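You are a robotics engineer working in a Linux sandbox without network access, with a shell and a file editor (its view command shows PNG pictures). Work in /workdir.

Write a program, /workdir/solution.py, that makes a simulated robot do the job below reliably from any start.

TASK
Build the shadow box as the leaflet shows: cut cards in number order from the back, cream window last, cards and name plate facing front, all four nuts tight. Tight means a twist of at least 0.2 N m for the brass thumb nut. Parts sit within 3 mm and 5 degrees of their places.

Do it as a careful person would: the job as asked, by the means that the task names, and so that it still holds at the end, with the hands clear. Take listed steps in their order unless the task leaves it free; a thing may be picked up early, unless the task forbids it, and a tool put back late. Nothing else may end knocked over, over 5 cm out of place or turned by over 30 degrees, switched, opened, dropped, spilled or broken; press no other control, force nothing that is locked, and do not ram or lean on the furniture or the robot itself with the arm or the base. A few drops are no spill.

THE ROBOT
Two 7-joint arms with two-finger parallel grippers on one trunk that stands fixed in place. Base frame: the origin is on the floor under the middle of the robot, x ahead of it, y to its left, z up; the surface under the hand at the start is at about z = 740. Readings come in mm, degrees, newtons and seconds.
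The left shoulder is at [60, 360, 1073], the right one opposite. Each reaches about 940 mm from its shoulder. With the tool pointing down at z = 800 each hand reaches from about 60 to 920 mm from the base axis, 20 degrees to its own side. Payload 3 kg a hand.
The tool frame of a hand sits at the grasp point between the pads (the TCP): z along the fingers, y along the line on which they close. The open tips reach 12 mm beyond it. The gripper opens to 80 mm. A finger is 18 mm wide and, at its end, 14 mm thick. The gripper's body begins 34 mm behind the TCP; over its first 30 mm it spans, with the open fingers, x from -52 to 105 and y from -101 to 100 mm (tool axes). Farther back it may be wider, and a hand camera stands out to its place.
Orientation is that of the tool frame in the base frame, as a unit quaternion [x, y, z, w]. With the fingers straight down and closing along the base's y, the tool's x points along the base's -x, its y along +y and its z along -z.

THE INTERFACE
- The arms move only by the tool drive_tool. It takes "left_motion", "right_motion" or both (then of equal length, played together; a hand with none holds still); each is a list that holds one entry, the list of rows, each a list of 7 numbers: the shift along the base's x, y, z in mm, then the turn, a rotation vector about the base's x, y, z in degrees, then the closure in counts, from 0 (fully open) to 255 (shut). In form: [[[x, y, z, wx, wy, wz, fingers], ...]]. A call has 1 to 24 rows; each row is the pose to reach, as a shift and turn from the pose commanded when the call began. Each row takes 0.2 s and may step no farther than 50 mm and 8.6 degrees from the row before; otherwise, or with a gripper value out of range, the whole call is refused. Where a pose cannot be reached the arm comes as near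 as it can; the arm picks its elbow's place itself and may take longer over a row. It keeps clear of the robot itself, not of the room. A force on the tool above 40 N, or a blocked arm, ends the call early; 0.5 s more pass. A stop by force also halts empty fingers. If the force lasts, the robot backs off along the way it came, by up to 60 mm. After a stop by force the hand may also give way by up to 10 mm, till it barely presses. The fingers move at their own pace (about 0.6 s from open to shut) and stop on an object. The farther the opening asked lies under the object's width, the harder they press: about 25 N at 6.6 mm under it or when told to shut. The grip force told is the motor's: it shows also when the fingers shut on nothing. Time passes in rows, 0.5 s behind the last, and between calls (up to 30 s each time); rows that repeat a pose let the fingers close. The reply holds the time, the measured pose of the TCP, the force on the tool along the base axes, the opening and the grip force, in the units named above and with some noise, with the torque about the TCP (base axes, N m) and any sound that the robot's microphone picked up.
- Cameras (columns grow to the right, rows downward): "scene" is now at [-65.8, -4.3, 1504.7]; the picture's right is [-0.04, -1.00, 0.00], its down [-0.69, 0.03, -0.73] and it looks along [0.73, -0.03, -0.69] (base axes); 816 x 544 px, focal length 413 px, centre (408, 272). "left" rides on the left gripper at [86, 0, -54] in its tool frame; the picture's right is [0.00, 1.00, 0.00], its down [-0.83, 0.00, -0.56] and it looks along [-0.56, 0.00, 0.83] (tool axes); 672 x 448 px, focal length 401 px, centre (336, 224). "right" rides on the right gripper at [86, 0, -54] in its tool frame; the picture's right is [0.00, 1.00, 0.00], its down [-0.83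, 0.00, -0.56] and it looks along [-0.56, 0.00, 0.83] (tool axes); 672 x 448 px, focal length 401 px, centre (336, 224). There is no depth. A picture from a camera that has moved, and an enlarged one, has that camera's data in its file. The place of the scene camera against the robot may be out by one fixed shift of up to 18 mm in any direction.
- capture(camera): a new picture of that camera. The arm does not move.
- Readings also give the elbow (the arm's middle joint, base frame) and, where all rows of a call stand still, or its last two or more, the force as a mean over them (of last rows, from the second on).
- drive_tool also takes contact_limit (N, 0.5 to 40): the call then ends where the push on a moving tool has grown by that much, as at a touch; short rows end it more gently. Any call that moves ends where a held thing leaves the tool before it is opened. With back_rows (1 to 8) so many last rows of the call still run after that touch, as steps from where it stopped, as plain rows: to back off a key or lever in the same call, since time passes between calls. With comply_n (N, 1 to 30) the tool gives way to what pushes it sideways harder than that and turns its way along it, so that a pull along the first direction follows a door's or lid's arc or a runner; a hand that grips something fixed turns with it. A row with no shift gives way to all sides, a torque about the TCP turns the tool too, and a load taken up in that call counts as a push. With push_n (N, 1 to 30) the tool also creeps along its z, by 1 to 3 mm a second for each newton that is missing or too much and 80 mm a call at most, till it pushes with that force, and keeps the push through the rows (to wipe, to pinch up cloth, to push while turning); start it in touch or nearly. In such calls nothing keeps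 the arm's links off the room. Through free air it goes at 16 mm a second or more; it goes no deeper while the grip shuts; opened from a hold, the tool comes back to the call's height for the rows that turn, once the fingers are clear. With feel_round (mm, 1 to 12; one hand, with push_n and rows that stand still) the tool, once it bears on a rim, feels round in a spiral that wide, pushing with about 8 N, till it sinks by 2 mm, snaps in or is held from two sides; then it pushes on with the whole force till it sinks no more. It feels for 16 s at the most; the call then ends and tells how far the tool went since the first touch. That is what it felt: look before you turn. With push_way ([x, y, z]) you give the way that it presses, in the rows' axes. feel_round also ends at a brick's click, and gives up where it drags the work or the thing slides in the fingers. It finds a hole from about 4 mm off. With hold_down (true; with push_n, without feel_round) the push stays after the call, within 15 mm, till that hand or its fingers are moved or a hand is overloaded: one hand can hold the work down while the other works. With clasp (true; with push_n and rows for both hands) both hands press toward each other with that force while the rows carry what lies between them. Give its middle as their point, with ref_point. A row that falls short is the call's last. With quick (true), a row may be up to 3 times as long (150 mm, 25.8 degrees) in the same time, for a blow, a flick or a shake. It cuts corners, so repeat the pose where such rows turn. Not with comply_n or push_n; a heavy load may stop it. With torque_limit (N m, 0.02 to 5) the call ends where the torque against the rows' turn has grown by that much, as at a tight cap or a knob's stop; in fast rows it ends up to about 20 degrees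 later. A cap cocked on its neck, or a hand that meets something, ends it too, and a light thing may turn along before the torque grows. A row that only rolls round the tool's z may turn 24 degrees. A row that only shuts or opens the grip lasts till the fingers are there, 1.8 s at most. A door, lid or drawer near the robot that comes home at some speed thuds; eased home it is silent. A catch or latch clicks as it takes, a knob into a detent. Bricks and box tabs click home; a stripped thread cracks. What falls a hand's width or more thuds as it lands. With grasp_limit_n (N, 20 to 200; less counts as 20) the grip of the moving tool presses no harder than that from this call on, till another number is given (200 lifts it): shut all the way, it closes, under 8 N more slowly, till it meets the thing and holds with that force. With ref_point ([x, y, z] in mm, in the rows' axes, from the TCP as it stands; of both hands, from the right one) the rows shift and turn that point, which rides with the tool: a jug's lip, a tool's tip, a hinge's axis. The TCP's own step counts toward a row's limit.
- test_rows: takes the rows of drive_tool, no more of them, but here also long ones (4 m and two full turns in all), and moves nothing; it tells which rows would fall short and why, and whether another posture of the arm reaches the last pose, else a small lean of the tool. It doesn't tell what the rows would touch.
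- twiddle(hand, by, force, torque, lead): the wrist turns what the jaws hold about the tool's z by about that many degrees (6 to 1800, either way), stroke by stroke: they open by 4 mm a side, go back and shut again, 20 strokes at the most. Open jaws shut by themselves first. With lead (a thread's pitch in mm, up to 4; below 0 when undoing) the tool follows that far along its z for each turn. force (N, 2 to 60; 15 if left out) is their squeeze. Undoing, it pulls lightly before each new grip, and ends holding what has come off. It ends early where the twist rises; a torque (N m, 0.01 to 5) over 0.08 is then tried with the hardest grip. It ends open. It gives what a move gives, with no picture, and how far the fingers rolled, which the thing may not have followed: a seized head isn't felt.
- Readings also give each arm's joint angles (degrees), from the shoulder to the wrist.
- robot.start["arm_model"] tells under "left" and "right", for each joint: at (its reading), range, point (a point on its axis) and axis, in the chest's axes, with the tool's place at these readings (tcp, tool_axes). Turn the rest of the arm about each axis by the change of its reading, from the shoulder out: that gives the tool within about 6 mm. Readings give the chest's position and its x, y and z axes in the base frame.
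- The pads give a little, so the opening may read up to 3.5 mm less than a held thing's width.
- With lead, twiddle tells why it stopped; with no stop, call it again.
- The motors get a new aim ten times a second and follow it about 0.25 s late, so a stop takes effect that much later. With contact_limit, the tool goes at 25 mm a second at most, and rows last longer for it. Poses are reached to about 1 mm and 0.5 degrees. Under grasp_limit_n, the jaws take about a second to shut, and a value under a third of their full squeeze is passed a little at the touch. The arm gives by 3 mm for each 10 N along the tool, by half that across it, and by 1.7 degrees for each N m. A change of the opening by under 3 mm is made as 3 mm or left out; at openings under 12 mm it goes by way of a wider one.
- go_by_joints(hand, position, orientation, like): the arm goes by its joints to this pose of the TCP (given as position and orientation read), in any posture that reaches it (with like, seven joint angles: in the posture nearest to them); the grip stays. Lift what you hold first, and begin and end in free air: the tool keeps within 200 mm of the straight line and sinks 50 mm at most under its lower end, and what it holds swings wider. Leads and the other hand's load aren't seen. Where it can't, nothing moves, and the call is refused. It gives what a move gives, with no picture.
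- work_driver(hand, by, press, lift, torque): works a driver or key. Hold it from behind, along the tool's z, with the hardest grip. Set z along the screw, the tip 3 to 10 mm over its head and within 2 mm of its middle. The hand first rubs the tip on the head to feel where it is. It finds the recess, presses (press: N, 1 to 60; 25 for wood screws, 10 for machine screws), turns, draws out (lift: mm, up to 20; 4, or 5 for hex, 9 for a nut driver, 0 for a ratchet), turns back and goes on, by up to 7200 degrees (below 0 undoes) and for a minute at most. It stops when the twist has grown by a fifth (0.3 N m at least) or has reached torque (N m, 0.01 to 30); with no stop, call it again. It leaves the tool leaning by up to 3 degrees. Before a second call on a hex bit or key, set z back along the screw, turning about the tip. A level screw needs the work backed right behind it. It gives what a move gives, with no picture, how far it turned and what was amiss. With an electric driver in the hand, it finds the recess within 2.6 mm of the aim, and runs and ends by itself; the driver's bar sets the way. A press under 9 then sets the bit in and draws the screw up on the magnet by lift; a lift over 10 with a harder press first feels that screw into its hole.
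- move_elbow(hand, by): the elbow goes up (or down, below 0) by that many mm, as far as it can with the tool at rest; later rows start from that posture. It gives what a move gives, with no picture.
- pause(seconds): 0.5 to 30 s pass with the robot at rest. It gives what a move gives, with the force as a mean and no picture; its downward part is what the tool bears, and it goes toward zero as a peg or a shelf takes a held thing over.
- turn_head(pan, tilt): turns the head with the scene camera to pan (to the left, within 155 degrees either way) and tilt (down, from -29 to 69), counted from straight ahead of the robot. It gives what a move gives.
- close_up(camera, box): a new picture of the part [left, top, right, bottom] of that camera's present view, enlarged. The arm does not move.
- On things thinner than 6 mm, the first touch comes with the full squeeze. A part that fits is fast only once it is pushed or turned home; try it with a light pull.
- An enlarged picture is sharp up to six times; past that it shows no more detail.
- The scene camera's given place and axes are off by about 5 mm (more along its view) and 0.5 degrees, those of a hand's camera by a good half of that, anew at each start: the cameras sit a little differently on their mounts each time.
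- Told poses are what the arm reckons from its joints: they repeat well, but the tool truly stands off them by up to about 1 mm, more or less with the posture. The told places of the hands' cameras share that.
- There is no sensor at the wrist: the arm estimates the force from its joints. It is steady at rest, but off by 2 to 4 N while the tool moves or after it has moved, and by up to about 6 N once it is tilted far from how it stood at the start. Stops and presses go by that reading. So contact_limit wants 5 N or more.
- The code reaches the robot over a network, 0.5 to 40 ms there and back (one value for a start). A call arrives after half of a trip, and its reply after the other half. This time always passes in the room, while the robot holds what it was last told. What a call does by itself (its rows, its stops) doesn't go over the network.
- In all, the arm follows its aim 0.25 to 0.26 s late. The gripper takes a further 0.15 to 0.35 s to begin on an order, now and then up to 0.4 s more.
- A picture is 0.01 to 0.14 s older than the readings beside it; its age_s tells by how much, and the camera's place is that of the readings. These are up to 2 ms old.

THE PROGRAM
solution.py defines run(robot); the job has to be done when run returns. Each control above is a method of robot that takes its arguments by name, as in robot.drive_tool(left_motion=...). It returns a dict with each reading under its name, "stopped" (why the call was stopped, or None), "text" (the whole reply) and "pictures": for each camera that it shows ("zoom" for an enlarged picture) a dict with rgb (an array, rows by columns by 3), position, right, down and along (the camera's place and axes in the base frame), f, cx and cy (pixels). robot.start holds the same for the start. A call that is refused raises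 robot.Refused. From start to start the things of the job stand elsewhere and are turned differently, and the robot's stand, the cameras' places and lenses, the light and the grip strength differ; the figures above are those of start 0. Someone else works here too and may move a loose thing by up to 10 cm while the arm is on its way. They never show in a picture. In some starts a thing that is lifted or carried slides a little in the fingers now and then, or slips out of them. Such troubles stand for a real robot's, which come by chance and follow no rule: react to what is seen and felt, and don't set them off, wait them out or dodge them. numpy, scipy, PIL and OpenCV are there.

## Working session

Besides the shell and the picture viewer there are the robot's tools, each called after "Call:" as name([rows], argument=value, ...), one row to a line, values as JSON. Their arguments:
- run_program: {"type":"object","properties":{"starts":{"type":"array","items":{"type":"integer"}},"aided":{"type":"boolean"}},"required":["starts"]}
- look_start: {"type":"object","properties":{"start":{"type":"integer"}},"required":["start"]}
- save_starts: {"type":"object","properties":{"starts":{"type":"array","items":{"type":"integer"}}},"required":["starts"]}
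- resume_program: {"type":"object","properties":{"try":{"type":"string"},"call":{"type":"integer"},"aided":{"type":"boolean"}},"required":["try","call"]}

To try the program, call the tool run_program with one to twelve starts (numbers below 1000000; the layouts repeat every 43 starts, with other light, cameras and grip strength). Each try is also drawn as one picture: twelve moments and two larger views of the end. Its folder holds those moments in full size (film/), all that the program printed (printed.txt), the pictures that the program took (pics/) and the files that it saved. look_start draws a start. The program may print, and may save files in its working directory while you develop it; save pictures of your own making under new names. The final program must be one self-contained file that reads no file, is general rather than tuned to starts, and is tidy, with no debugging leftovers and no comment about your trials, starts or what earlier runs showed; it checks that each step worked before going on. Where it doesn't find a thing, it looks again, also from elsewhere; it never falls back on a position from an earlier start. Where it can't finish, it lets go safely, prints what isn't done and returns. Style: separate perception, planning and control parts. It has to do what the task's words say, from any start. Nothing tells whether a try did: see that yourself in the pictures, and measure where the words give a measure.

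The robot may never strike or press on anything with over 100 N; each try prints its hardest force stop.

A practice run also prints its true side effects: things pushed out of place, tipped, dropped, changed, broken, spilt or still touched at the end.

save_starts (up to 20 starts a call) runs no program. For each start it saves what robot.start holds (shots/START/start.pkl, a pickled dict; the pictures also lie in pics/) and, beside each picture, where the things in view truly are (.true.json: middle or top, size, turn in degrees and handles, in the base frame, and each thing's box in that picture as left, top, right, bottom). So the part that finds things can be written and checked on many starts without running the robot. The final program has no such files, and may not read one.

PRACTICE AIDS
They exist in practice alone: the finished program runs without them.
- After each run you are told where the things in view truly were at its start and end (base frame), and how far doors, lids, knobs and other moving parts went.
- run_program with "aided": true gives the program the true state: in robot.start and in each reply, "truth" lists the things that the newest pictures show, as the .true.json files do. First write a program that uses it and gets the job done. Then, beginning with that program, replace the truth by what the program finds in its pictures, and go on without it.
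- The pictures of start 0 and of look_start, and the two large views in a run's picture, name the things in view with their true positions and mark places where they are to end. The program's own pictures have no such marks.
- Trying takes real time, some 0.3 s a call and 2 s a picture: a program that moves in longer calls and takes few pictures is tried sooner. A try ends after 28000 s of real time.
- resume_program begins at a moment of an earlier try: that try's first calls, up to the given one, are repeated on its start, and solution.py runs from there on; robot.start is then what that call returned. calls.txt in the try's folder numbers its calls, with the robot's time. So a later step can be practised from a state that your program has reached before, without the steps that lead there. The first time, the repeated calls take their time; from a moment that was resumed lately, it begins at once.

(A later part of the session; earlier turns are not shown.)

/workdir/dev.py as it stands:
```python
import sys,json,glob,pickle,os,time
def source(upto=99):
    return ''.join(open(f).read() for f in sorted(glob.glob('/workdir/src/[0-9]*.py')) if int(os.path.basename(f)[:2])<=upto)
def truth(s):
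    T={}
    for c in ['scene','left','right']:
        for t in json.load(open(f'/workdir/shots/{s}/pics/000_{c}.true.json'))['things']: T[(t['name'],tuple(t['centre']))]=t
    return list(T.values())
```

```bash
cd /workdir && ls && wc -l src/*.py && cat e7.py && cat build.py
```

```text
__pycache__
build.py
d1.py
d2.py
d3.py
d4.py
d5.py
d6.py
d7.py
d8.py
d9.py
dev.py
dims.py
dims2.py
dims3.py
e1.py
e2.py
e3.py
e4.py
e5.py
e6.py
e7.py
ed.py
full.py
geo.py
harness.py
kin.py
knurl.py
knurl_dev.py
lib0.py
lib1.py
lint.py
mont.py
off.py
p1.py
p2.py
p3.py
p4.py
pics
quick.py
runs
shots
solution.py
src
src_old1
src_old2
start0
t1.py
t2.py
t3.py
t4.py
t_a.py
t_b.py
t_bot.py
t_c.py
t_c31.py
t_cal.py
t_cal2.py
t_col.py
t_disc.py
t_dv.py
t_el.py
t_find.py
t_fing.py
t_h0.py
t_h1.py
t_h2.py
t_h3.py
t_h4.py
t_h5.py
t_h6.py
t_h7.py
t_m.py
t_np.py
t_sl.py
t_sv.py
t_sv2.py
t_tr.py
t_tray.py
t_y.py
tab.py
   15 src/00_head.py
  147 src/10_geometry.py
  165 src/20_parts.py
  220 src/30_fitting.py
  137 src/40_finding.py
  306 src/50_bench.py
  333 src/60_planning.py
  195 src/70_control.py
  453 src/80_job.py
 1971 total
def quick_screw(self,step):
    self.arms.twiddle(step.hand,150,step.opening); step.tolerance=7.0
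    step.part.predict(); step.seat=shifted(step.seat,z=5.3)
Builder.screw_down=quick_screw
ATTEMPTS=3
def run(robot):
    b=begin(robot); rng=seeded(robot)
    order=[0,1,14,15]
    plan_drops({i:rng.uniform(0.15,0.95) for i in order})
    out=[]; whole=True
    try:
        b.persist(b.survey); b.persist(b.bring_base)
        for i in order:
            step=b.steps[i]
            def fetch(step):
                if step.part.lost: b.search(step)
                if step.part.holder is not step.hand: b.lift(step,b.reach_for(step))
                b.aim(step); b.put_back(step)
            try:
                b.persist(b.install if whole or i<2 else fetch,step); out.append(f'{i} ok')
            except Setback as s:
                out.append(f'{i} FAILED {s}'); whole=False; mark(f'fail{i}'); b.back_off(); b.put_back(step); b.park(*b.arms.hands); P.capture(camera='scene')
            P.drop=None
    except Exception: traceback.print_exc(file=sys.stdout)
    print('.'*2500); print(*out,sep='\n')
"""python3 build.py [script]: writes solution.py; with a script, a development build."""
import sys
from dev import source
text=source()
if len(sys.argv)>1:
    text+='\n'+open('/workdir/harness.py').read()+'\n'+open(sys.argv[1]).read()
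open('/workdir/solution.py','w').write(text)
compile(text,'solution.py','exec')
```

```bash
cd /workdir && cat src/00_head.py src/10_geometry.py src/20_parts.py src/30_fitting.py
```

```text
"""Builds the paper-cut shadow box with two arms."""

import copy
import functools
import itertools
import math
from dataclasses import dataclass

import cv2
import numpy as np
from numpy.linalg import inv, norm
from scipy.ndimage import gaussian_filter1d, map_coordinates
from scipy.optimize import linear_sum_assignment
from scipy.spatial.transform import Rotation

# ======================================================================================
# Geometry: poses are 4 x 4 matrices, lengths are mm and angles are degrees
# ======================================================================================


def twist(x=0.0, y=0.0, z=0.0, roll=0.0, pitch=0.0, yaw=0.0):
    """The pose made of a shift and a rotation vector."""
    pose = np.eye(4)
    pose[:3, :3] = Rotation.from_rotvec([roll, pitch, yaw], degrees=True).as_matrix()
    pose[:3, 3] = x, y, z
    return pose


def untwist(pose):
    """The shift and the rotation vector of a pose."""
    return np.r_[pose[:3, 3], Rotation.from_matrix(pose[:3, :3]).as_rotvec(degrees=True)]


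def apply(pose, points):
    return np.asarray(points, float) @ pose[:3, :3].T + pose[:3, 3]


def shifted(pose, x=0.0, y=0.0, z=0.0):
    """The pose moved along the robot's axes."""
    return twist(x, y, z) @ pose


def raised(pose, height):
    """The pose lifted to at least that height."""
    return shifted(pose, z=max(0.0, height - pose[2, 3]))


def heading(pose):
    return math.degrees(math.atan2(pose[1, 0], pose[0, 0]))


def upright(pose):
    """The pose with its place and heading, but without its tilt."""
    return twist(*pose[:3, 3], yaw=heading(pose))


def gap(a, b):
    """Distance and angle between two poses."""
    step = untwist(inv(a) @ b)
    return norm(step[:3]), norm(step[3:])


def between(a, b, step=None, count=None):
    """Poses on the straight way from `a` to `b`, `step` mm apart; a degree counts as 6 mm."""
    distance, angle = gap(a, b)
    count = count or max(1, math.ceil(max(distance, 6 * angle) / step))
    whole = untwist(inv(a) @ b)
    return [a @ twist(*whole * (i + 1) / count) for i in range(count)]


def unit(vectors):
    return vectors / np.maximum(norm(vectors, axis=-1, keepdims=True), 1e-9)


class Shape:
    """Sample points on the edges of a thing, and the solid blocks that hide what is behind."""

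    def __init__(self, spacing=3.0):
        self.spacing = spacing
        self.points = np.zeros((0, 3))
        self.tangents = np.zeros((0, 3))
        self.bulges = np.zeros(0)
        self.faces = np.zeros((0, 2, 3))
        self.blocks = []

    def _add(self, points, tangents, bulge=0.0, faces=0.0):
        self.points = np.vstack([self.points, points])
        self.tangents = np.vstack([self.tangents, np.broadcast_to(tangents, points.shape)])
        self.bulges = np.r_[self.bulges, np.broadcast_to(bulge, len(points))]
        self.faces = np.vstack([self.faces, np.broadcast_to(faces, (len(points), 2, 3))])
        return self

    def line(self, a, b, bulge=0.0, faces=0.0):
        a, b = np.array(a, float), np.array(b, float)
        count = max(1, round(norm(b - a) / self.spacing))
        along = (np.arange(count) + 0.5) / count
        return self._add(a + along[:, None] * (b - a), unit(b - a), bulge, faces)

    def rim(self, a, b, outward, thickness):
        """A stretch of a thin sheet's rim in the y-z plane; it shows only as an outline."""
        for side in (-1, 1):
            x = side * thickness / 2
            self.line((x, *a), (x, *b), faces=[(side, 0, 0), (0, *outward)])
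        return self

    def path(self, *corners):
        for a, b in zip(corners, corners[1:]):
            self.line(a, b)
        return self

    def rectangle(self, xs, ys, z):
        (x0, x1), (y0, y1) = xs, ys
        return self.path((x0, y0, z), (x1, y0, z), (x1, y1, z), (x0, y1, z), (x0, y0, z))

    def ring(self, x, y, z, radius, count=16, underside=False):
        """A level circle; the rim of an underside shows only as an outline."""
        angle = np.arange(count) * 2 * np.pi / count
        cos, sin, zero = np.cos(angle), np.sin(angle), np.zeros(count)
        outward, down = np.c_[cos, sin, zero], np.c_[zero, zero, zero - 1]
        return self._add(outward * radius + (x, y, z), np.c_[-sin, cos, zero],
                         faces=np.stack([outward, down], axis=1) * underside)

    def post(self, x, y, zs, radius):
        """The two outlines of an upright cylinder, which depend on the point of view."""
        for bulge in (radius, -radius):
            self.line((x, y, zs[0]), (x, y, zs[1]), bulge)
        return self

    def solid(self, xs, ys, zs):
        self.blocks.append((np.eye(4), np.array([xs, ys, zs], float).T))
        return self

    def slab(self, xs, ys, zs):
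        """A solid block with its top and upright edges."""
        for x, y in itertools.product(xs, ys):
            self.line((x, y, zs[0]), (x, y, zs[1]))
        return self.rectangle(xs, ys, zs[1]).solid(xs, ys, zs)

    def include(self, other, pose):
        self.blocks += [(pose @ frame, bounds) for frame, bounds in other.blocks]
        turn = pose[:3, :3].T
        return self._add(apply(pose, other.points), other.tangents @ turn, other.bulges,
                         other.faces @ turn)


class Body:
    """A pose being estimated: `expected` is the guess and `slack` its spread in six axes."""

    def __init__(self, shape, pose, slack=None):
        self.shape = shape
        self.pose = self.expected = pose
        self.slack = None if slack is None else np.array(slack, float)

    def expect(self, pose, slack):
        self.pose = self.expected = pose
        self.slack = np.array(slack, float)
        return self

    def blocks(self):
        return [(self.pose @ frame, bounds) for frame, bounds in self.shape.blocks]


# ======================================================================================
# The kit: each shape has x to the back, y to the left and its origin at the bottom
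# ======================================================================================

TABLE_Z = 740.0
TABLE = Body(Shape(), twist(z=TABLE_Z))
MAT_TOP = 2.1

RODS = [(62.0, 87.0), (62.0, -87.0), (-62.0, 87.0), (-62.0, -87.0)]
BASE_TOP = 22.0
ROD_TOP = 149.0
SIDE_HEIGHT = 112.0
SIDE_MIDDLE = -3.0
GROOVES = [55.0 - 11.0 * k for k in range(11)]
CARD_THICKNESS = 1.5
CARD_FACES = (-CARD_THICKNESS / 2, CARD_THICKNESS / 2)
CARD_EDGE = 77.0
CARD_SHOULDER = 98.5
CARD_HEIGHT = 110.6
NAME_HEIGHT = 22.0
PLATE_THICKNESS = 5.0
KNOB_TOP = 28.3
NUT_HEIGHT = 12.0
NUT_RADIUS = 12.9
RACK_TOP = 26.0
POCKET = twist(-1.5, -115.0, 12.0)

# The cards from the back: name, place of the numbered tab, and colour.
CARDS = [("blue card 1", 52, (70, 115, 165)), ("yellow card 2", 0, (170, 140, 35)),
         ("purple card 3", -52, (100, 70, 145)), ("teal card 4", 26, (25, 100, 105)),
         ("beige card 5", -26, (165, 150, 120)), ("brown card 6", 52, (70, 42, 28)),
         ("red card 7", 0, (150, 40, 35)), ("white card 8", -52, (175, 170, 165)),
         ("pink card 9", 26, (165, 85, 120)), ("green card 10", -26, (50, 115, 45)),
         ("cream window", None, (170, 160, 140))]
CARD_NAMES = [name for name, _, _ in CARDS]

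# Where the parts are kept in the rack and in the tray.
RACK_SLOTS = [twist(-119.9 + 23.63 * i, 0.0, 12.0, pitch=1.8) for i in range(len(CARDS))]
RACK_SIDE = POCKET @ twist(y=-SIDE_MIDDLE)
TRAY_SIDE = twist(-48.0, -134.0, 18.0, yaw=180)
TRAY_PLATE = twist(z=30.0)
TRAY_NAME = twist(-153.5, 0.0, 18.3)
TRAY_NUTS = [twist(-103.8, y, 18.3) for y in (66.0, 20.0, -26.0, -72.0)]

# Where they go on the base.
BOX_SIDES = [twist(0.0, 87.0, BASE_TOP), twist(0.0, -87.0, BASE_TOP, yaw=180)]
BOX_CARDS = [twist(x, 0.0, BASE_TOP) for x in GROOVES]
BOX_NAME = twist(-84.0, 0.0, 14.7)
BOX_PLATE = twist(z=BASE_TOP + SIDE_HEIGHT)
BOX_NUTS = [twist(x, y, BASE_TOP + SIDE_HEIGHT + PLATE_THICKNESS) for x, y in RODS]


def pads_shape():
    """The black pads of the fully open fingers, in the tool frame."""
    shape = Shape(0.8)
    for side in (1, -1):
        shape.path((9, side * 40.3, 9.3), (9, side * 49.3, 9.3), (9, side * 49.5, -4.9),
                   (-4, side * 49, -5))
    return shape


def gripper_shape(opening):
    """Boxes round the fingers, palm, wrist and camera, in the tool frame."""
    shape = Shape().solid((-28, 28), (-104, 104), (-105, -34))
    shape.solid((-50, 50), (-50, 50), (-280, -100)).solid((25, 110), (-20, 20), (-100, -30))
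    for ys in ((opening / 2, opening / 2 + 18), (-opening / 2 - 18, -opening / 2)):
        shape.solid((-10, 10), ys, (-40, 12))
    return shape


def board_shape(xs, ys, top):
    return Shape(5).slab(xs, ys, (MAT_TOP, top)).rectangle(xs, ys, MAT_TOP)


def base_shape():
    shape = board_shape((-96, 80), (-103, 103), BASE_TOP)
    for x, y in RODS:
        shape.post(x, y, (BASE_TOP + 2, ROD_TOP - 1), 3).ring(x, y, ROD_TOP, 2, 8)
    return shape.include(Shape(3).rectangle((-87, -81), (-37, 37), BASE_TOP), np.eye(4))


def side_shape():
    top = SIDE_HEIGHT
    shape = Shape(3).solid((-75, 75), (-9, 9), (0, top)).solid((-75, 75), (-15, 0), (0, top - 8))
    shape.path((-59, -15, top), (-75, -15, top), (-75, 9, top), (75, 9, top), (75, -15, top),
               (59, -15, top))
    shape.path((-75, -15, 0), (-75, 9, 0), (75, 9, 0), (75, -15, 0))
    for x, y in itertools.product((-75, 75), (-15, 9)):
        shape.line((x, y, 0), (x, y, top))
    for x in (-62, 62):
        shape.ring(x, 0, top, 3.5)
    for x in GROOVES:
        shape.path((x - 4, -15, top), (x - 4, -9, top), (x + 4, -9, top), (x + 4, -15, top))
    return shape


def crest_shape(tab):
    """The top edge of a card, with its tab."""
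    shape, low, high = Shape(2), CARD_SHOULDER, CARD_HEIGHT
    if tab is None:
        return shape.rim((-CARD_EDGE, high), (CARD_EDGE, high), (0, 1), CARD_THICKNESS)
    shape.rim((tab - 8, high), (tab + 8, high), (0, 1), CARD_THICKNESS)
    for side in (-1, 1):
        y = tab + 11 * side
        shape.rim((y, low), (side * CARD_EDGE, low), (0, 1), CARD_THICKNESS)
        shape.rim((y, low + 1), (y, high - 2), (side, 0), CARD_THICKNESS)
    return shape.solid(CARD_FACES, (tab - 11, tab + 11), (low - 1, high))


def card_shape(tab):
    shape = crest_shape(tab)
    height = CARD_HEIGHT if tab is None else CARD_SHOULDER
    for side in (-1, 1):
        shape.rim((side * CARD_EDGE, 0), (side * CARD_EDGE, height), (side, 0), CARD_THICKNESS)
    shape.rim((-CARD_EDGE, 0), (CARD_EDGE, 0), (0, -1), CARD_THICKNESS)
    return shape.solid(CARD_FACES, (-CARD_EDGE, CARD_EDGE), (0, height))


def name_shape():
    xs, top = (-1.6, 1.6), NAME_HEIGHT
    shape = Shape(2).solid(xs, (-35, 35), (0, top)).rectangle(xs, (-35, 35), top)
    for x in xs:
        shape.path((x, -35, top), (x, -35, 2), (x, -33, 0), (x, 33, 0), (x, 35, 2), (x, 35, top))
    return shape


def knob_shape():
    shape = Shape(6).ring(0, 0, KNOB_TOP, 9, 32).ring(0, 0, KNOB_TOP - 2, 11, 32)
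    shape.post(0, 0, (16, 26), 11)
    return shape.solid((-7.5, 7.5), (-7.5, 7.5), (PLATE_THICKNESS, KNOB_TOP))


def plate_shape():
    shape = knob_shape()
    for z in (0, PLATE_THICKNESS):
        shape.rectangle((-75, 75), (-96, 96), z)
    for x, y in RODS:
        shape.ring(x, y, PLATE_THICKNESS, 3.5, 12)
    return shape


def nut_shape():
    shape = Shape(1.5).ring(0, 0, NUT_HEIGHT, 12.2, 32).ring(0, 0, NUT_HEIGHT, 3.3, 12)
    shape.ring(0, 0, 3.7, NUT_RADIUS, 32, underside=True).post(0, 0, (4, 11), NUT_RADIUS)
    return shape.solid((-8, 8), (-8, 8), (3, NUT_HEIGHT))


def rack_shape():
    shape = board_shape((-133, 130), (-137, 93.5), RACK_TOP)
    slots = Shape(12)
    for slot, wall in itertools.product(RACK_SLOTS, (-1.2, 1.2)):
        slots.line((slot[0, 3] + wall, -75, RACK_TOP), (slot[0, 3] + wall, 75, RACK_TOP))
    return shape.include(slots, np.eye(4)).rectangle((-77.4, 74.5), (-127.5, -102), RACK_TOP)


def tray_shape():
    shape = board_shape((-180, 84), (-153, 109), 18)
    for y in (-50, 50):
        shape.rectangle((-70, 70), (y - 4.8, y + 4.8), 30)
    for x, y in [seat[:2, 3] for seat in TRAY_NUTS] + [(-62, 87)]:
        shape.post(x, y, (19, 27), 2)
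    shape.slab((-160, -146), (-41, 41), (18, 26))
    return shape.solid((-129, 33), (-149, -113), (18, 30))


# ======================================================================================
# Perception, part 1: fitting the edges of known shapes to pictures
# ======================================================================================

ORIENTATIONS = 12
EDGE_THRESHOLD = 2.5


class View:
    """A picture, the told pose of its camera and the corrections to that pose."""

    def __init__(self, picture, mount, sway, blocks):
        self.image = picture["rgb"].astype(np.float32)
        self.focal = float(picture["f"])
        self.centre = np.array([picture["cx"], picture["cy"]], float) - 0.5
        axes = np.column_stack([picture["right"], picture["down"], picture["along"]])
        self.told = np.eye(4)
        self.told[:3, :3] = Rotation.from_matrix(axes).as_matrix()
        self.told[:3, 3] = picture["position"]
        self.mount = mount
        self.sway = Body(None, np.eye(4), sway)
        self.blocks = blocks

    @property
    def pose(self):
        return self.told @ self.sway.pose @ self.mount.pose

    def pixels(self, local):
        return self.focal * local[..., :2] / np.maximum(local[..., 2:], 1.0) + self.centre

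    def project(self, points):
        return self.pixels(apply(inv(self.pose), points))

    def contains(self, pixels, margin=0.0):
        size = np.array(self.image.shape[1::-1]) - 1.0
        return np.all((pixels >= margin) & (pixels <= size - margin), axis=-1)

    def sample(self, pixels):
        """Colours at a 2-d array of pixel positions."""
        pixels = np.ascontiguousarray(pixels, np.float32)
        return cv2.remap(self.image, pixels, None, cv2.INTER_LINEAR,
                         borderMode=cv2.BORDER_REPLICATE)

    def unhidden(self, points, bodies):
        """Which points no block of the robot or of the bodies hides."""
        eye = self.pose[:3, 3]
        clear = np.ones(len(points), bool)
        for frame, bounds in self.blocks + [b for body in bodies for b in body.blocks()]:
            back = inv(frame)
            start = apply(back, eye)
            way = apply(back, points) - start
            way[np.abs(way) < 1e-9] = 1e-9
            low, high = (bounds[0] + 0.2 - start) / way, (bounds[1] - 0.2 - start) / way
            enter = np.minimum(low, high).max(axis=1)
            leave = np.maximum(low, high).min(axis=1)
            clear &= ~((enter < leave) & (enter < 1.0) & (enter > 0.0))
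        return clear

    def edge_maps(self):
        """For each orientation, how much every pixel looks like an edge (0 to 1)."""
        smooth = cv2.GaussianBlur(self.image, (0, 0), 0.7)
        dx = cv2.Sobel(smooth, cv2.CV_32F, 1, 0) / 8
        dy = cv2.Sobel(smooth, cv2.CV_32F, 0, 1) / 8
        xx, xy, yy = (dx * dx).sum(2), (dx * dy).sum(2), (dy * dy).sum(2)
        maps = []
        for angle in np.arange(ORIENTATIONS) * math.pi / ORIENTATIONS:
            cos, sin = math.cos(angle), math.sin(angle)
            across = np.maximum(cos * cos * xx + 2 * cos * sin * xy + sin * sin * yy, 0)
            along = np.maximum(xx + yy - across, 0)
            strength = np.maximum(np.sqrt(across) - 2 * np.sqrt(along) - 1, 0)
            maps.append(strength / (strength + 5))
        return maps


class Outline:
    """The visible edge samples of one body in one view, and the picture's edges near them."""

    def __init__(self, view, body, scene):
        self.view, self.body = view, body
        shape, relative = body.shape, inv(view.pose) @ body.pose
        rays = shape.points - inv(relative)[:3, 3]
        sideways = unit(np.cross(shape.tangents, rays))
        points = shape.points + shape.bulges[:, None] * sideways
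        local = apply(relative, points)
        keep = (local[:, 2] > 20) & view.contains(view.pixels(local), 4)
        keep &= np.einsum("ijk,ik->ij", shape.faces, rays).prod(axis=1) <= 0
        others = [body] + [other for other in scene if other is not body]
        keep[keep] = view.unhidden(apply(body.pose, points[keep]), others)
        self.points = points[keep]
        self.normals = unit((sideways[keep] @ relative[:3, :3].T)[:, :2])
        self.pixels = view.pixels(local[keep])
        self.scale = view.focal / np.median(local[keep, 2]) if keep.any() else 1.0
        self.targets = self.pixels
        self.found = np.zeros(len(self.points), bool)

    def search(self, reach):
        """Looks across each sample for the nearest clear edge within `reach` mm."""
        if not len(self.points):
            return self
        self.reach = float(np.clip(reach * self.scale, 2.0, 40.0))
        half = math.ceil(self.reach) + 2
        offsets = np.arange(-half, half + 0.01, 0.5)
        tangents = self.normals[:, ::-1] * (1, -1)
        line = self.pixels[:, None] + offsets[None, :, None] * self.normals[:, None]
        profile = np.mean([self.view.sample(line + step * tangents[:, None])
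                           for step in (-2, -1, 0, 1, 2)], axis=0)
        slope = norm(gaussian_filter1d(profile, 1.4, axis=1, order=1), axis=2) * 2
        left, mid, right = slope[:, :-2], slope[:, 1:-1], slope[:, 2:]
        peak = (mid > left) & (mid >= right) & (mid > EDGE_THRESHOLD)
        peak &= np.abs(offsets[1:-1]) <= self.reach
        nearness = np.exp(-0.5 * (offsets[1:-1] / (0.6 * self.reach)) ** 2)
        best = np.argmax(peak * np.sqrt(np.minimum(mid, 20)) * nearness, axis=1)
        pick = np.arange(len(best)), best
        bend = np.minimum(left[pick] - 2 * mid[pick] + right[pick], -1e-6)
        place = offsets[1:-1][best] + np.clip(0.25 * (left[pick] - right[pick]) / bend, -0.5, 0.5)
        self.targets = self.pixels + place[:, None] * self.normals
        self.found = peak[pick]
        return self

    def linearise(self):
        """Pixel misfits, and their change with twists of the body and of the camera."""
        relative = inv(self.view.pose) @ self.body.pose
        local = apply(relative, self.points)
        misfit = ((self.view.pixels(local) - self.targets) * self.normals).sum(1)
        depth = local[:, 2:]
        lean = (self.normals * local[:, :2]).sum(1, keepdims=True) / depth
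        slope = np.c_[self.normals, -lean] * self.view.focal / depth
        own = slope @ relative[:3, :3]
        by_body = np.c_[own, np.radians(np.cross(self.points, own))]
        by_camera = -np.c_[slope, np.radians(np.cross(local, slope))]
        return misfit, by_body, by_camera

    def matched(self):
        """Which samples have an edge of the picture within half a millimetre."""
        if not len(self.points):
            return self.found
        return self.found & (np.abs(self.linearise()[0]) < max(0.9, 0.5 * self.scale))


def solve_step(outlines, unknowns):
    """One robust Gauss-Newton step on the poses of the unknowns."""
    slot = {id(unknown): 6 * i for i, unknown in enumerate(unknowns)}
    stiffness = np.concatenate([1 / np.maximum(u.slack, 1e-3) ** 2 for u in unknowns])
    strain = np.concatenate([untwist(inv(u.expected) @ u.pose) for u in unknowns])
    normal, pull = np.diag(stiffness), -stiffness * strain
    for outline in outlines:
        if not outline.found.any():
            continue
        misfit, by_body, by_camera = outline.linearise()
        cutoff = max(1.2, 0.8 * outline.reach)
        weight = outline.found * np.maximum(1 - (misfit / cutoff) ** 2, 0) ** 2
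        weight /= (0.3 + 0.25 * cutoff) ** 2
        rows = np.zeros((len(misfit), len(pull)))
        for unknown, part in ((outline.body, by_body), (outline.view.mount, by_camera),
                              (outline.view.sway, by_camera)):
            if id(unknown) in slot:
                rows[:, slot[id(unknown)]:slot[id(unknown)] + 6] = part
        normal += rows.T @ (rows * weight[:, None])
        pull -= rows.T @ (weight * misfit)
    for unknown, step in zip(unknowns, np.linalg.solve(normal, pull).reshape(-1, 6)):
        unknown.pose = unknown.pose @ twist(*step)


def fit(views, bodies, scene=(), also=(), reaches=(2.5, 1.5, 0.9, 0.6, 0.5), known=()):
    """Refines the bodies' poses (and the unknowns in `also`) until their edges fit the views.

    `known` holds further pairs of a view and a body whose pose is certain. Gives for each body
    the share of its visible samples that lie on edges of the pictures.
    """
    scene = list(bodies) + [body for body in scene if body not in bodies]
    unknowns = list(bodies) + list(also)
    for reach in reaches:
        outlines = [Outline(view, body, scene).search(reach) for view in views for body in bodies]
        outlines += [Outline(view, body, ()).search(reach) for view, body in known]
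        for _ in range(3):
            solve_step(outlines, unknowns)
    return [matched_share([o for o in outlines if o.body is body]) for body in bodies]


def matched_share(outlines):
    matched = np.concatenate([outline.matched() for outline in outlines])
    return matched.sum() / max(len(matched), 20)


def snap(views, body, spans, step, scene=(), taken=()):
    """Moves a body to the best pose on a grid of twists, `step` mm apart at its rim.

    Places near the points in `taken` are ruled out.
    """
    radius = norm(body.shape.points, axis=1).max()
    steps = [step] * 3 + [math.degrees(step / radius)] * 3
    ranges = [np.arange(-math.ceil(span / size), math.ceil(span / size) + 1) * size
              for span, size in zip(spans, steps)]
    grid = np.array(list(itertools.product(*ranges)))
    turns = Rotation.from_rotvec(grid[:, 3:], degrees=True).as_matrix()
    score = -0.02 * norm(grid / np.maximum(spans, 1e-6), axis=1) ** 2
    for point in taken:
        score -= 10 * (norm(apply(body.pose, grid[:, :3]) - point, axis=1) < radius)
    for view in views:
        outline = Outline(view, body, scene)
        if len(outline.points) < 10:
            continue
        chosen = np.linspace(0, len(outline.points) - 1, min(250, len(outline.points))).astype(int)
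        angles = np.arctan2(outline.normals[chosen, 1], outline.normals[chosen, 0])
        bins = np.round(angles / np.pi * ORIENTATIONS).astype(int) % ORIENTATIONS
        width = 2 * int(0.4 * step * outline.scale) + 1
        maps = np.array([cv2.blur(cv2.dilate(m, np.ones((width, width))), (width, width))
                         for m in view.edge_maps])
        relative = inv(view.pose) @ body.pose
        for first in range(0, len(grid), 4000):
            part = slice(first, first + 4000)
            moved = outline.points[chosen] @ turns[part].transpose(0, 2, 1) + grid[part, None, :3]
            pixels = np.round(view.pixels(apply(relative, moved))).astype(int)
            columns = np.clip(pixels[..., 0], 0, maps.shape[2] - 1)
            rows = np.clip(pixels[..., 1], 0, maps.shape[1] - 1)
            score[part] += maps[bins, rows, columns].sum(1) / 250
    body.pose = body.pose @ twist(*grid[np.argmax(score)])
```

```bash
cd /workdir && cat src/40_finding.py src/50_bench.py
```

```text
# ======================================================================================
# Perception, part 2: finding the kit on the cutting mat
# ======================================================================================

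MAT, DARK_WOOD, LIGHT_WOOD, IVORY = (70, 102, 88), (102, 71, 52), (160, 117, 73), (170, 165, 150)
MAP_CELL = 4.0
MAP_XS, MAP_YS = np.arange(200, 1150, MAP_CELL), np.arange(-900, 700, MAP_CELL)

# How a fixture looks from above: colour, weight, and the patch's extent in x and y.
FOOTPRINTS = {
    "tray": [(LIGHT_WOOD, 2.0, (-192, -80), (-110, 105)), (MAT, 1.0, (-222, -202), (-150, 105)),
             (LIGHT_WOOD, 0.5, (-80, 80), (-105, 105)), (LIGHT_WOOD, -0.5, (-180, 0), (115, 130)),
             (MAT, 0.5, (-190, -140), (-175, -155))],
    "base": [(DARK_WOOD, 2.0, (-96, 80), (-103, 103)), (DARK_WOOD, -2.4, (-116, 100), (-123, 123)),
             (DARK_WOOD, 1.8, (-100, 84), (-107, 107))],
    "rack": [(LIGHT_WOOD, 1.0, (-150, -118), (-135, 92)), (MAT, 1.0, (-178, -158), (-135, 92)),
             (MAT, -1.5, (-118, 130), (-135, 92)), (MAT, 0.5, (-150, -70), (100, 125)),
             (MAT, 0.3, (-150, -110), (-160, -142)), (LIGHT_WOOD, 0.3, (-118, -70), (-135, -85))],
}


def likeness(colours, reference, shading=0.3):
    """How alike colours are (0 to 1); brightness counts less than hue."""
    ratio = np.log((np.asarray(colours, float) + 8) / (np.asarray(reference, float) + 8))
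    brightness = ratio.mean(axis=-1)
    hue = norm(ratio - brightness[..., None], axis=-1)
    return np.exp(-0.5 * ((brightness / shading) ** 2 + (hue / 0.16) ** 2))


def mat_balance(colours):
    """The gains that give the mat, which is the green among these colours, its own colour."""
    green = colours[colours[..., 1] > 1.15 * colours[..., 0]]
    return MAT / np.median(green, axis=0) if len(green) else np.ones(3)


class TableMap:
    """The table as seen from above, with colours balanced on the green mat."""

    def __init__(self, view):
        xs, ys = np.meshgrid(MAP_XS, MAP_YS, indexing="ij")
        pixels = view.project(np.dstack([xs, ys, np.full(xs.shape, TABLE_Z + 20)]))
        colours = view.sample(pixels)
        self.free = view.contains(pixels)
        self.balance = mat_balance(colours[self.free])
        self.colours = colours * self.balance

    @staticmethod
    def cells(pose, xs, ys, origin):
        corners = apply(pose, [(x, y, 0) for x, y in zip(np.repeat(xs, 2), ys + ys[::-1])])
        return np.round((corners[:, 1::-1] - origin) / MAP_CELL).astype(np.int32)

    def find(self, name, yaws):
        """The pose at which a fixture's footprint fits best; its area is then struck out."""
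        patches, half = FOOTPRINTS[name], 70
        layers = {colour: (likeness(self.colours, colour) * self.free).astype(np.float32)
                  for colour, *_ in patches}
        best, pose = -np.inf, None
        for yaw in yaws:
            score = 0.0
            for colour, weight, xs, ys in patches:
                kernel = np.zeros((2 * half + 1,) * 2, np.float32)
                cv2.fillConvexPoly(kernel, self.cells(twist(yaw=yaw), xs, ys, -half * MAP_CELL), 1)
                score += weight * cv2.filter2D(layers[colour], -1, kernel / kernel.sum(),
                                               borderType=cv2.BORDER_CONSTANT)
            row, column = np.unravel_index(np.argmax(score), score.shape)
            if score[row, column] > best:
                best = score[row, column]
                pose = twist(MAP_XS[row], MAP_YS[column], TABLE_Z, yaw=yaw)
        taken = np.zeros(self.free.shape, np.uint8)
        cv2.fillConvexPoly(taken, self.cells(pose, *patches[0][2:], (MAP_YS[0], MAP_XS[0])), 1)
        self.free &= taken == 0
        return pose


class ColourVolume:
    """For the cells of the room over a spot, how far the views agree that they hold a colour."""

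    CELL, REACH = 5.0, 190.0

    def __init__(self, views, colour, spot, scene):
        self.corner = np.array([spot[0] - self.REACH, spot[1] - self.REACH, TABLE_Z])
        size = np.array([2 * self.REACH, 2 * self.REACH, 200.0]) // self.CELL
        self.cells = self.corner + self.CELL * np.indices(size.astype(int)).transpose(1, 2, 3, 0)
        votes, witnesses = 0.0, 0
        for view in views:
            pixels = view.project(self.cells).reshape(len(self.cells), -1, 2)
            alike = likeness(view.sample(pixels) * mat_balance(view.image), colour, 0.6).ravel()
            seen = view.contains(pixels).ravel() & view.unhidden(self.cells.reshape(-1, 3), scene)
            votes += seen * (np.minimum(alike, 0.75) - 0.6)
            witnesses += seen
        votes -= 0.3 * np.maximum(3 - witnesses, 0)
        self.votes = votes.reshape(self.cells.shape[:3])
        self.votes[:, :, 0] = self.votes.min()

    def find_wall(self, half_size):
        """The middle of a standing slab with many votes in it and few before its two faces.

        The pose is bred from random ones.
        """
        random = np.random.default_rng(0)
        inside = np.array(list(itertools.product(
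            *[np.linspace(-half, half, max(2, round(half / 9))) for half in half_size])))
        points = np.vstack([inside * (0.95, 0.6, 0.9), inside * (0.95, 2.2, 0.9)])
        weights = np.repeat([1.0, -0.5], len(inside))
        places = random.choice(self.cells[self.votes >= np.quantile(self.votes, 0.97)], 20000)
        angles = random.uniform(-1, 1, places.shape) * (180, 15, 15)
        turns = Rotation.from_euler("zyx", angles, degrees=True)
        for spread in np.geomspace(10, 1, 10):
            moved = places[:, None] + points @ turns.as_matrix().transpose(0, 2, 1)
            index = np.moveaxis((moved - self.corner) / self.CELL, -1, 0)
            scores = map_coordinates(self.votes, index, order=1, mode="nearest") @ weights
            parents = np.repeat(np.argsort(-scores)[:200], 25)
            noise = random.normal(0, spread, (2, len(parents), 3))
            noise[:, ::25] = 0
            places = places[parents] + noise[0]
            turns = turns[parents] * Rotation.from_rotvec(noise[1], degrees=True)
        return twist(*places[0], *turns[0].as_rotvec(degrees=True))


def identify_cards(views, rack, balance):
    """For each card, the number of the rack's slot that holds it, told by tab and colour."""
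    view = views[0]
    tabs = {tab for _, tab, _ in CARDS}
    evidence = np.zeros((len(CARDS), len(RACK_SLOTS)))
    for slot, seat in enumerate(RACK_SLOTS):
        crests = {tab: Body(crest_shape(tab), rack.pose @ seat,
                            (0.3, 0.5, 0.2, 0.1, 1.5, 0.2)) for tab in tabs}
        shares = {tab: fit(views, [crest], reaches=(2.5, 1.2, 0.6))[0]
                  for tab, crest in crests.items()}
        bar = np.array([[(-0.75, y, CARD_SHOULDER - 3) for y in range(-70, 71, 4)]])
        pixels = view.project(apply(crests[max(shares, key=shares.get)].pose, bar))
        colour = np.median(view.sample(pixels)[0], axis=0) * balance
        for card, (_, tab, paint) in enumerate(CARDS):
            evidence[card, slot] = 3 * shares[tab] + likeness(colour, paint) ** 0.25
    return linear_sum_assignment(evidence, maximize=True)[1]


# ======================================================================================
# Perception, part 3: the cameras, and what is known about the bench
# ======================================================================================

# How far a thing may be from where it is expected: x, y, z, roll, pitch, yaw.
ON_TABLE = (3.0, 3.0, 0.1, 0.02, 0.02, 2.0)
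ANYWHERE = (30.0, 30.0, 0.05, 0.02, 0.02, 3.0)
SEATED = (0.6, 0.6, 0.4, 0.25, 0.25, 0.4)
LEANING = (0.3, 0.6, 0.1, 0.04, 2.0, 0.1)
ON_PEG = (1.2, 1.2, 0.5, 0.2, 0.2, 0.01)
JUST_PLACED = (0.6, 0.6, 1.5, 0.4, 0.4, 0.4)
ROUGHLY = (3.0, 3.0, 3.0, 2.0, 2.0, 2.0)

SEEN, WELL_SEEN, CLEARLY_SEEN = 0.5, 0.65, 0.92


def on_table(pose):
    return twist(pose[0, 3], pose[1, 3], TABLE_Z, yaw=heading(pose))


class Thing(Body):
    """A body in a holder (the table, a fixture or a hand), within `play` of its `seat` there."""

    def __init__(self, name, shape, holder, seat, play):
        super().__init__(shape, None)
        self.name = name
        self.store = holder, seat, play
        self.lost = False
        self.put(holder, seat, play)

    def put(self, holder, seat, play):
        self.holder, self.seat, self.play = holder, seat, play
        self.relative = seat
        self.predict()

    def predict(self):
        self.expect(self.holder.pose @ self.seat, self.play)
        self.pose = self.holder.pose @ self.relative

    def lose(self, near):
        """Notes that the thing has left its holder, somewhere near that pose."""
        self.lost = True
        self.put(TABLE, inv(TABLE.pose) @ near, self.play)

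    def keep(self):
        """Takes the present pose as the newest measurement."""
        if self.play is ON_TABLE:
            self.put(TABLE, inv(TABLE.pose) @ on_table(self.pose), self.play)
        self.relative = inv(self.holder.pose) @ self.pose


class Cameras:
    """Takes pictures, and holds each camera's correction to its told pose."""

    def __init__(self, arms):
        self.arms = arms
        self.mounts = {hand.name: Body(None, np.eye(4), (4, 4, 4, 0.4, 0.4, 0.4))
                       for hand in arms.hands}
        self.mounts["scene"] = Body(None, np.eye(4), (15, 15, 15, 0.6, 0.6, 0.6))
        self.wide = None
        self.on_hand = {}

    def _view(self, picture, camera):
        return View(picture, self.mounts[camera], (0.4, 0.4, 0.4, 0.04, 0.04, 0.04),
                    [block for hand in self.arms.hands for block in hand.blocks()])

    def _capture(self, camera):
        return self._view(self.arms.call("capture", camera=camera)["pictures"][camera], camera)

    def overview(self, pan, tilt):
        self.arms.call("turn_head", pan=pan, tilt=tilt)
        self.arms.call("pause", seconds=0.5)
        self.wide = self._capture("scene")
        return self.wide

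    def capture(self, hand):
        """A hand camera's picture, with the camera's place reckoned from that of the fingers."""
        view = self._capture(hand.name)
        on_hand = self.on_hand.setdefault(hand, inv(hand.pose) @ view.told)
        view.told[:3, 3] += hand.pose[:3, 3] - (view.told @ inv(on_hand))[:3, 3]
        return view

    def sight_pads(self, hand, views):
        """Pairs the views, set in the tool frame, with the open pads, and lines the camera up."""
        pads = Body(pads_shape(), np.eye(4))
        views = [copy.copy(view) for view in views]
        for view in views:
            view.told, view.sway, view.blocks = self.on_hand[hand], Body(None, np.eye(4)), []
        seen = Body(pads.shape, pads.pose)
        snap(views, seen, (9, 7, 9, 0, 0, 0), 0.8)
        view.mount.pose = inv(view.told) @ inv(seen.pose) @ view.pose
        return [(view, pads) for view in views]

    def zoom(self, points, margin=4.0):
        """The head camera's picture of just these points."""
        size = np.array(self.wide.image.shape[1::-1], float)
        pixels = self.wide.project(points)
        low, high = pixels.min(axis=0) - margin, pixels.max(axis=0) + margin
        extent = size * np.clip(((high - low) / size).max(), 1 / 6, 1)
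        corner = np.clip((low + high - extent) / 2, 0, size - extent)
        box = [int(round(value)) for value in (*corner, *(corner + extent))]
        reply = self.arms.call("close_up", camera="scene", box=box)
        return self._view(reply["pictures"]["zoom"], "scene")


class Bench:
    """The three fixtures and the parts, each with its holder."""

    def __init__(self):
        self.base = Thing("base", base_shape(), TABLE, np.eye(4), ON_TABLE)
        self.rack = Thing("rack", rack_shape(), TABLE, np.eye(4), ON_TABLE)
        self.tray = Thing("tray", tray_shape(), TABLE, np.eye(4), ON_TABLE)
        self.fixtures = [self.base, self.rack, self.tray]
        self.sides = [Thing("left side", side_shape(), self.rack, RACK_SIDE, SEATED),
                      Thing("right side", side_shape(), self.tray, TRAY_SIDE, SEATED)]
        self.cards = [Thing(name, card_shape(tab), self.rack, slot, LEANING)
                      for (name, tab, _), slot in zip(CARDS, RACK_SLOTS)]
        self.name_plate = Thing("name plate", name_shape(), self.tray, TRAY_NAME, LEANING)
        self.top_plate = Thing("top plate", plate_shape(), self.tray, TRAY_PLATE, SEATED)
        self.nuts = [Thing(f"nut {i + 1}", nut_shape(), self.tray, seat, ON_PEG)
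                     for i, seat in enumerate(TRAY_NUTS)]
        self.parts = self.sides + self.cards + [self.name_plate, self.top_plate] + self.nuts
        self.things = self.fixtures + self.parts

    def predict(self):
        for thing in self.things:
            thing.predict()

    def place(self, fixture, pose):
        fixture.put(TABLE, inv(TABLE.pose) @ pose, ON_TABLE)
        self.predict()

    def load(self, fixture):
        return [part for part in self.parts if part.holder is fixture]

    def others(self, part):
        return [thing for thing in self.things if thing is not part]

    def assembly(self, fixture, leaning=True):
        """A fixture with its load as one body, and all the other things."""
        shape = Shape().include(fixture.shape, np.eye(4))
        load = [part for part in self.load(fixture) if leaning or part.play != LEANING]
        for part in load:
            shape.include(part.shape, part.relative)
        others = [thing for thing in self.things if thing is not fixture and thing not in load]
        return Body(shape, fixture.pose, ON_TABLE), others

    def outline(self, *things):
        return np.vstack([apply(thing.pose, thing.shape.points) for thing in things])

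    def track(self, fixture, views, reach=9.0, turn=3.0):
        """Looks for a fixture within `reach` mm and `turn` degrees; gives how well it fits."""
        self.predict()
        body, others = self.assembly(fixture, leaning=False)
        reaches = (2, 1.2, 0.7, 0.5)
        share, = fit(views, [body], others, (), reaches)
        if share < CLEARLY_SEEN:
            moved = Body(body.shape, fixture.pose)
            for step in (6.0, 1.5):
                if reach > 2 * step:
                    snap(views, moved, (reach, reach, 0, 0, 0, turn), step, others)
                    reach, turn = 1.5 * step, 0.5 * step
            if fit(views, [moved.expect(moved.pose, ON_TABLE)], others, (), reaches)[0] > share:
                body = moved
        share, = fit(views, [body], others, [view.sway for view in views], reaches[1:])
        if share >= SEEN:
            self.place(fixture, on_table(body.pose))
        return share

    def measure(self, things, views, mounts=(), known=()):
        """Refines the things' poses together; gives how well each one fits."""
        self.predict()
        unknowns = [view.sway for view in views] + list(mounts)
        for _ in range(3):
            shares = fit(views, things, self.things, unknowns, known=known)
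            moved = [self._second_look(thing, views, share) for thing, share in zip(things, shares)
                     if share < CLEARLY_SEEN and thing in self.parts]
            if not any(moved):
                break
        for thing, share in zip(things, shares):
            if share >= SEEN:
                thing.keep()
        self.predict()
        return shares

    def _second_look(self, part, views, share):
        """Searches all of a part's play for a clearly better pose; tells if it found one."""
        other, scene = Body(part.shape, part.expected), self.others(part)
        snap(views, other, [3 * play if play >= 1 else 0 for play in part.play], 1.0, scene)
        better, = fit(views, [other.expect(other.pose, part.play)], scene, (), (1.5, 0.9, 0.6, 0.5))
        if better > share + 0.04:
            part.pose = other.pose
        return part.pose is other.pose

    def search(self, part, views, spot, seat, entry):
        """Looks for a part where it was kept, on its way into its seat, and loose round a spot.

        Gives how well it fits in the best of these places.
        """
        part.put(*part.store)
        best = self.measure([part] + self.fixtures, views)[0]
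        body = Body(part.shape, self.base.pose @ seat @ twist(z=entry / 2))
        snap(views, body, (1, 1, entry / 2, 0, 0, 0), 1.0, self.others(part))
        body.expect(body.pose, ROUGHLY)
        best = self._adopt(part, views, body, self.base, JUST_PLACED, best)
        return best if best >= CLEARLY_SEEN else self.search_loose(part, views, spot, best)

    def search_loose(self, part, views, spot, best):
        """Looks round a spot for a place where the part fits better than `best`; gives its fit."""
        for body in self._guesses(part, views, spot):
            apart = min(gap(body.pose, other.pose)[0] for other in self.parts if other is not part)
            if apart > 15 and gap(body.pose, upright(body.pose))[1] < 30:
                best = self._adopt(part, views, body, TABLE, part.store[2], best)
        return best

    def _guesses(self, part, views, spot):
        """Rough poses for a side that still stands, a plate with its knob up, or a nut."""
        others = self.others(part)
        taken = [nut.pose[:3, 3] for nut in self.nuts if nut is not part]
        if part in self.sides:
            middle = ColourVolume(views, IVORY, spot, others).find_wall((75, 12, SIDE_HEIGHT / 2))
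            for yaw in (0, 180):
                body = Body(part.shape, middle @ twist(yaw=yaw) @ twist(0, -SIDE_MIDDLE, -62))
                snap(views, body, (6, 6, 12, 3.5, 3.5, 3.5), 3.0, others)
                yield body.expect(body.pose, ROUGHLY)
        elif part is self.top_plate:
            knob = Body(knob_shape(), twist(*spot[:2], TABLE_Z + 20))
            snap(views, knob, (130, 130, 18, 0, 0, 0), 2.0, (), taken)
            body = Body(part.shape, knob.pose)
            snap(views, body, (5, 5, 5, 15, 15, 45), 5.0, others)
            snap(views, body, (4, 4, 4, 2, 2, 2), 2.0, others)
            yield body.expect(body.pose, ROUGHLY)
        elif part in self.nuts:
            for level in (TRAY_NUTS[0][2, 3], MAT_TOP, BOX_NUTS[0][2, 3]):
                body = Body(part.shape, twist(*spot[:2], TABLE_Z + level))
                snap(views, body, (150, 150, 0, 0, 0, 0), 1.5, (), taken)
                yield body.expect(body.pose, ON_PEG)

    def _adopt(self, part, views, body, holder, play, best):
        """Refines a rough pose, and puts the part there if it fits clearly better than `best`."""
        share, = fit(views, [body], self.others(part))
        if share < max(WELL_SEEN, best + 0.04):
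            return best
        part.put(holder, inv(holder.pose) @ body.pose, play)
        return share

    def discover(self, cameras, wide):
        """Finds the fixtures and sorts out the cards, in the head camera's own frame.

        Gives an enlarged view of each fixture, or None if one of them is not found.
        """
        table = TableMap(wide)
        self.place(self.tray, table.find("tray", range(-40, 41, 4)))
        self.place(self.base, table.find("base", range(-90, 90, 4)))
        self.place(self.rack, table.find("rack", range(-40, 41, 4)))
        views = [cameras.zoom(self.outline(fixture, *self.load(fixture)), 10)
                 for fixture in self.fixtures]
        rough = (4, 4, 15, 0.5, 0.5, 2)
        for fixture, view in zip(self.fixtures, views):
            starts = [fixture.pose]
            if fixture is self.base:
                starts.append(fixture.pose @ twist(-16, yaw=180))
            found = []
            for start in starts:
                self.place(fixture, start)
                body, others = self.assembly(fixture)
                snap([view], body, (21, 21, 18, 0, 0, 6), 3.0, others)
                body.expect(body.pose, rough)
                share, = fit([view], [body], others, reaches=(4, 2.5, 1.5, 0.8))
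                found.append((share, body.pose))
            share, pose = max(found, key=lambda entry: entry[0])
            if share < SEEN:
                return None
            self.place(fixture, pose)
        slots = identify_cards(views[1:], self.rack, table.balance)
        for card, slot in zip(self.cards, slots):
            card.store = self.rack, RACK_SLOTS[slot], LEANING
            card.put(*card.store)
        return views

    def calibrate(self, head_views, hand_views, pads):
        """Fits the cameras' mounts and the fixtures together; gives the worst view's fit."""
        bodies = [self.assembly(fixture)[0] for fixture in self.fixtures]
        for body in bodies:
            body.expected, body.slack = on_table(body.pose), np.array(ANYWHERE)
        fit(head_views, bodies, (), [head_views[0].mount])
        layout = Shape()
        for body in bodies:
            layout.include(body.shape, inv(bodies[0].pose) @ body.pose)
        for view in hand_views:
            seen = Body(layout, bodies[0].pose)
            snap([view], seen, (39, 39, 6, 0, 0, 0), 3.0)
            seen.expect(seen.pose, (3, 3, 3, 0.6, 0.6, 0.6))
            fit([view], [seen], reaches=(3, 2, 1.2, 0.8))
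            view.sway.pose = inv(view.told) @ bodies[0].pose @ inv(seen.pose) @ view.told
        views = head_views + hand_views
        mounts = list({id(view.mount): view.mount for view in views}.values())
        fit(views, bodies, (), mounts + [view.sway for view in hand_views],
            (2, 1.5, 1, 0.7, 0.5), pads)
        for fixture, body in zip(self.fixtures, bodies):
            self.place(fixture, on_table(body.pose))
        self.measure(self.things, views, mounts, pads)
        return min(matched_share([Outline(view, thing, self.things).search(1.0)
                                  for thing in self.things]) for view in views)
```

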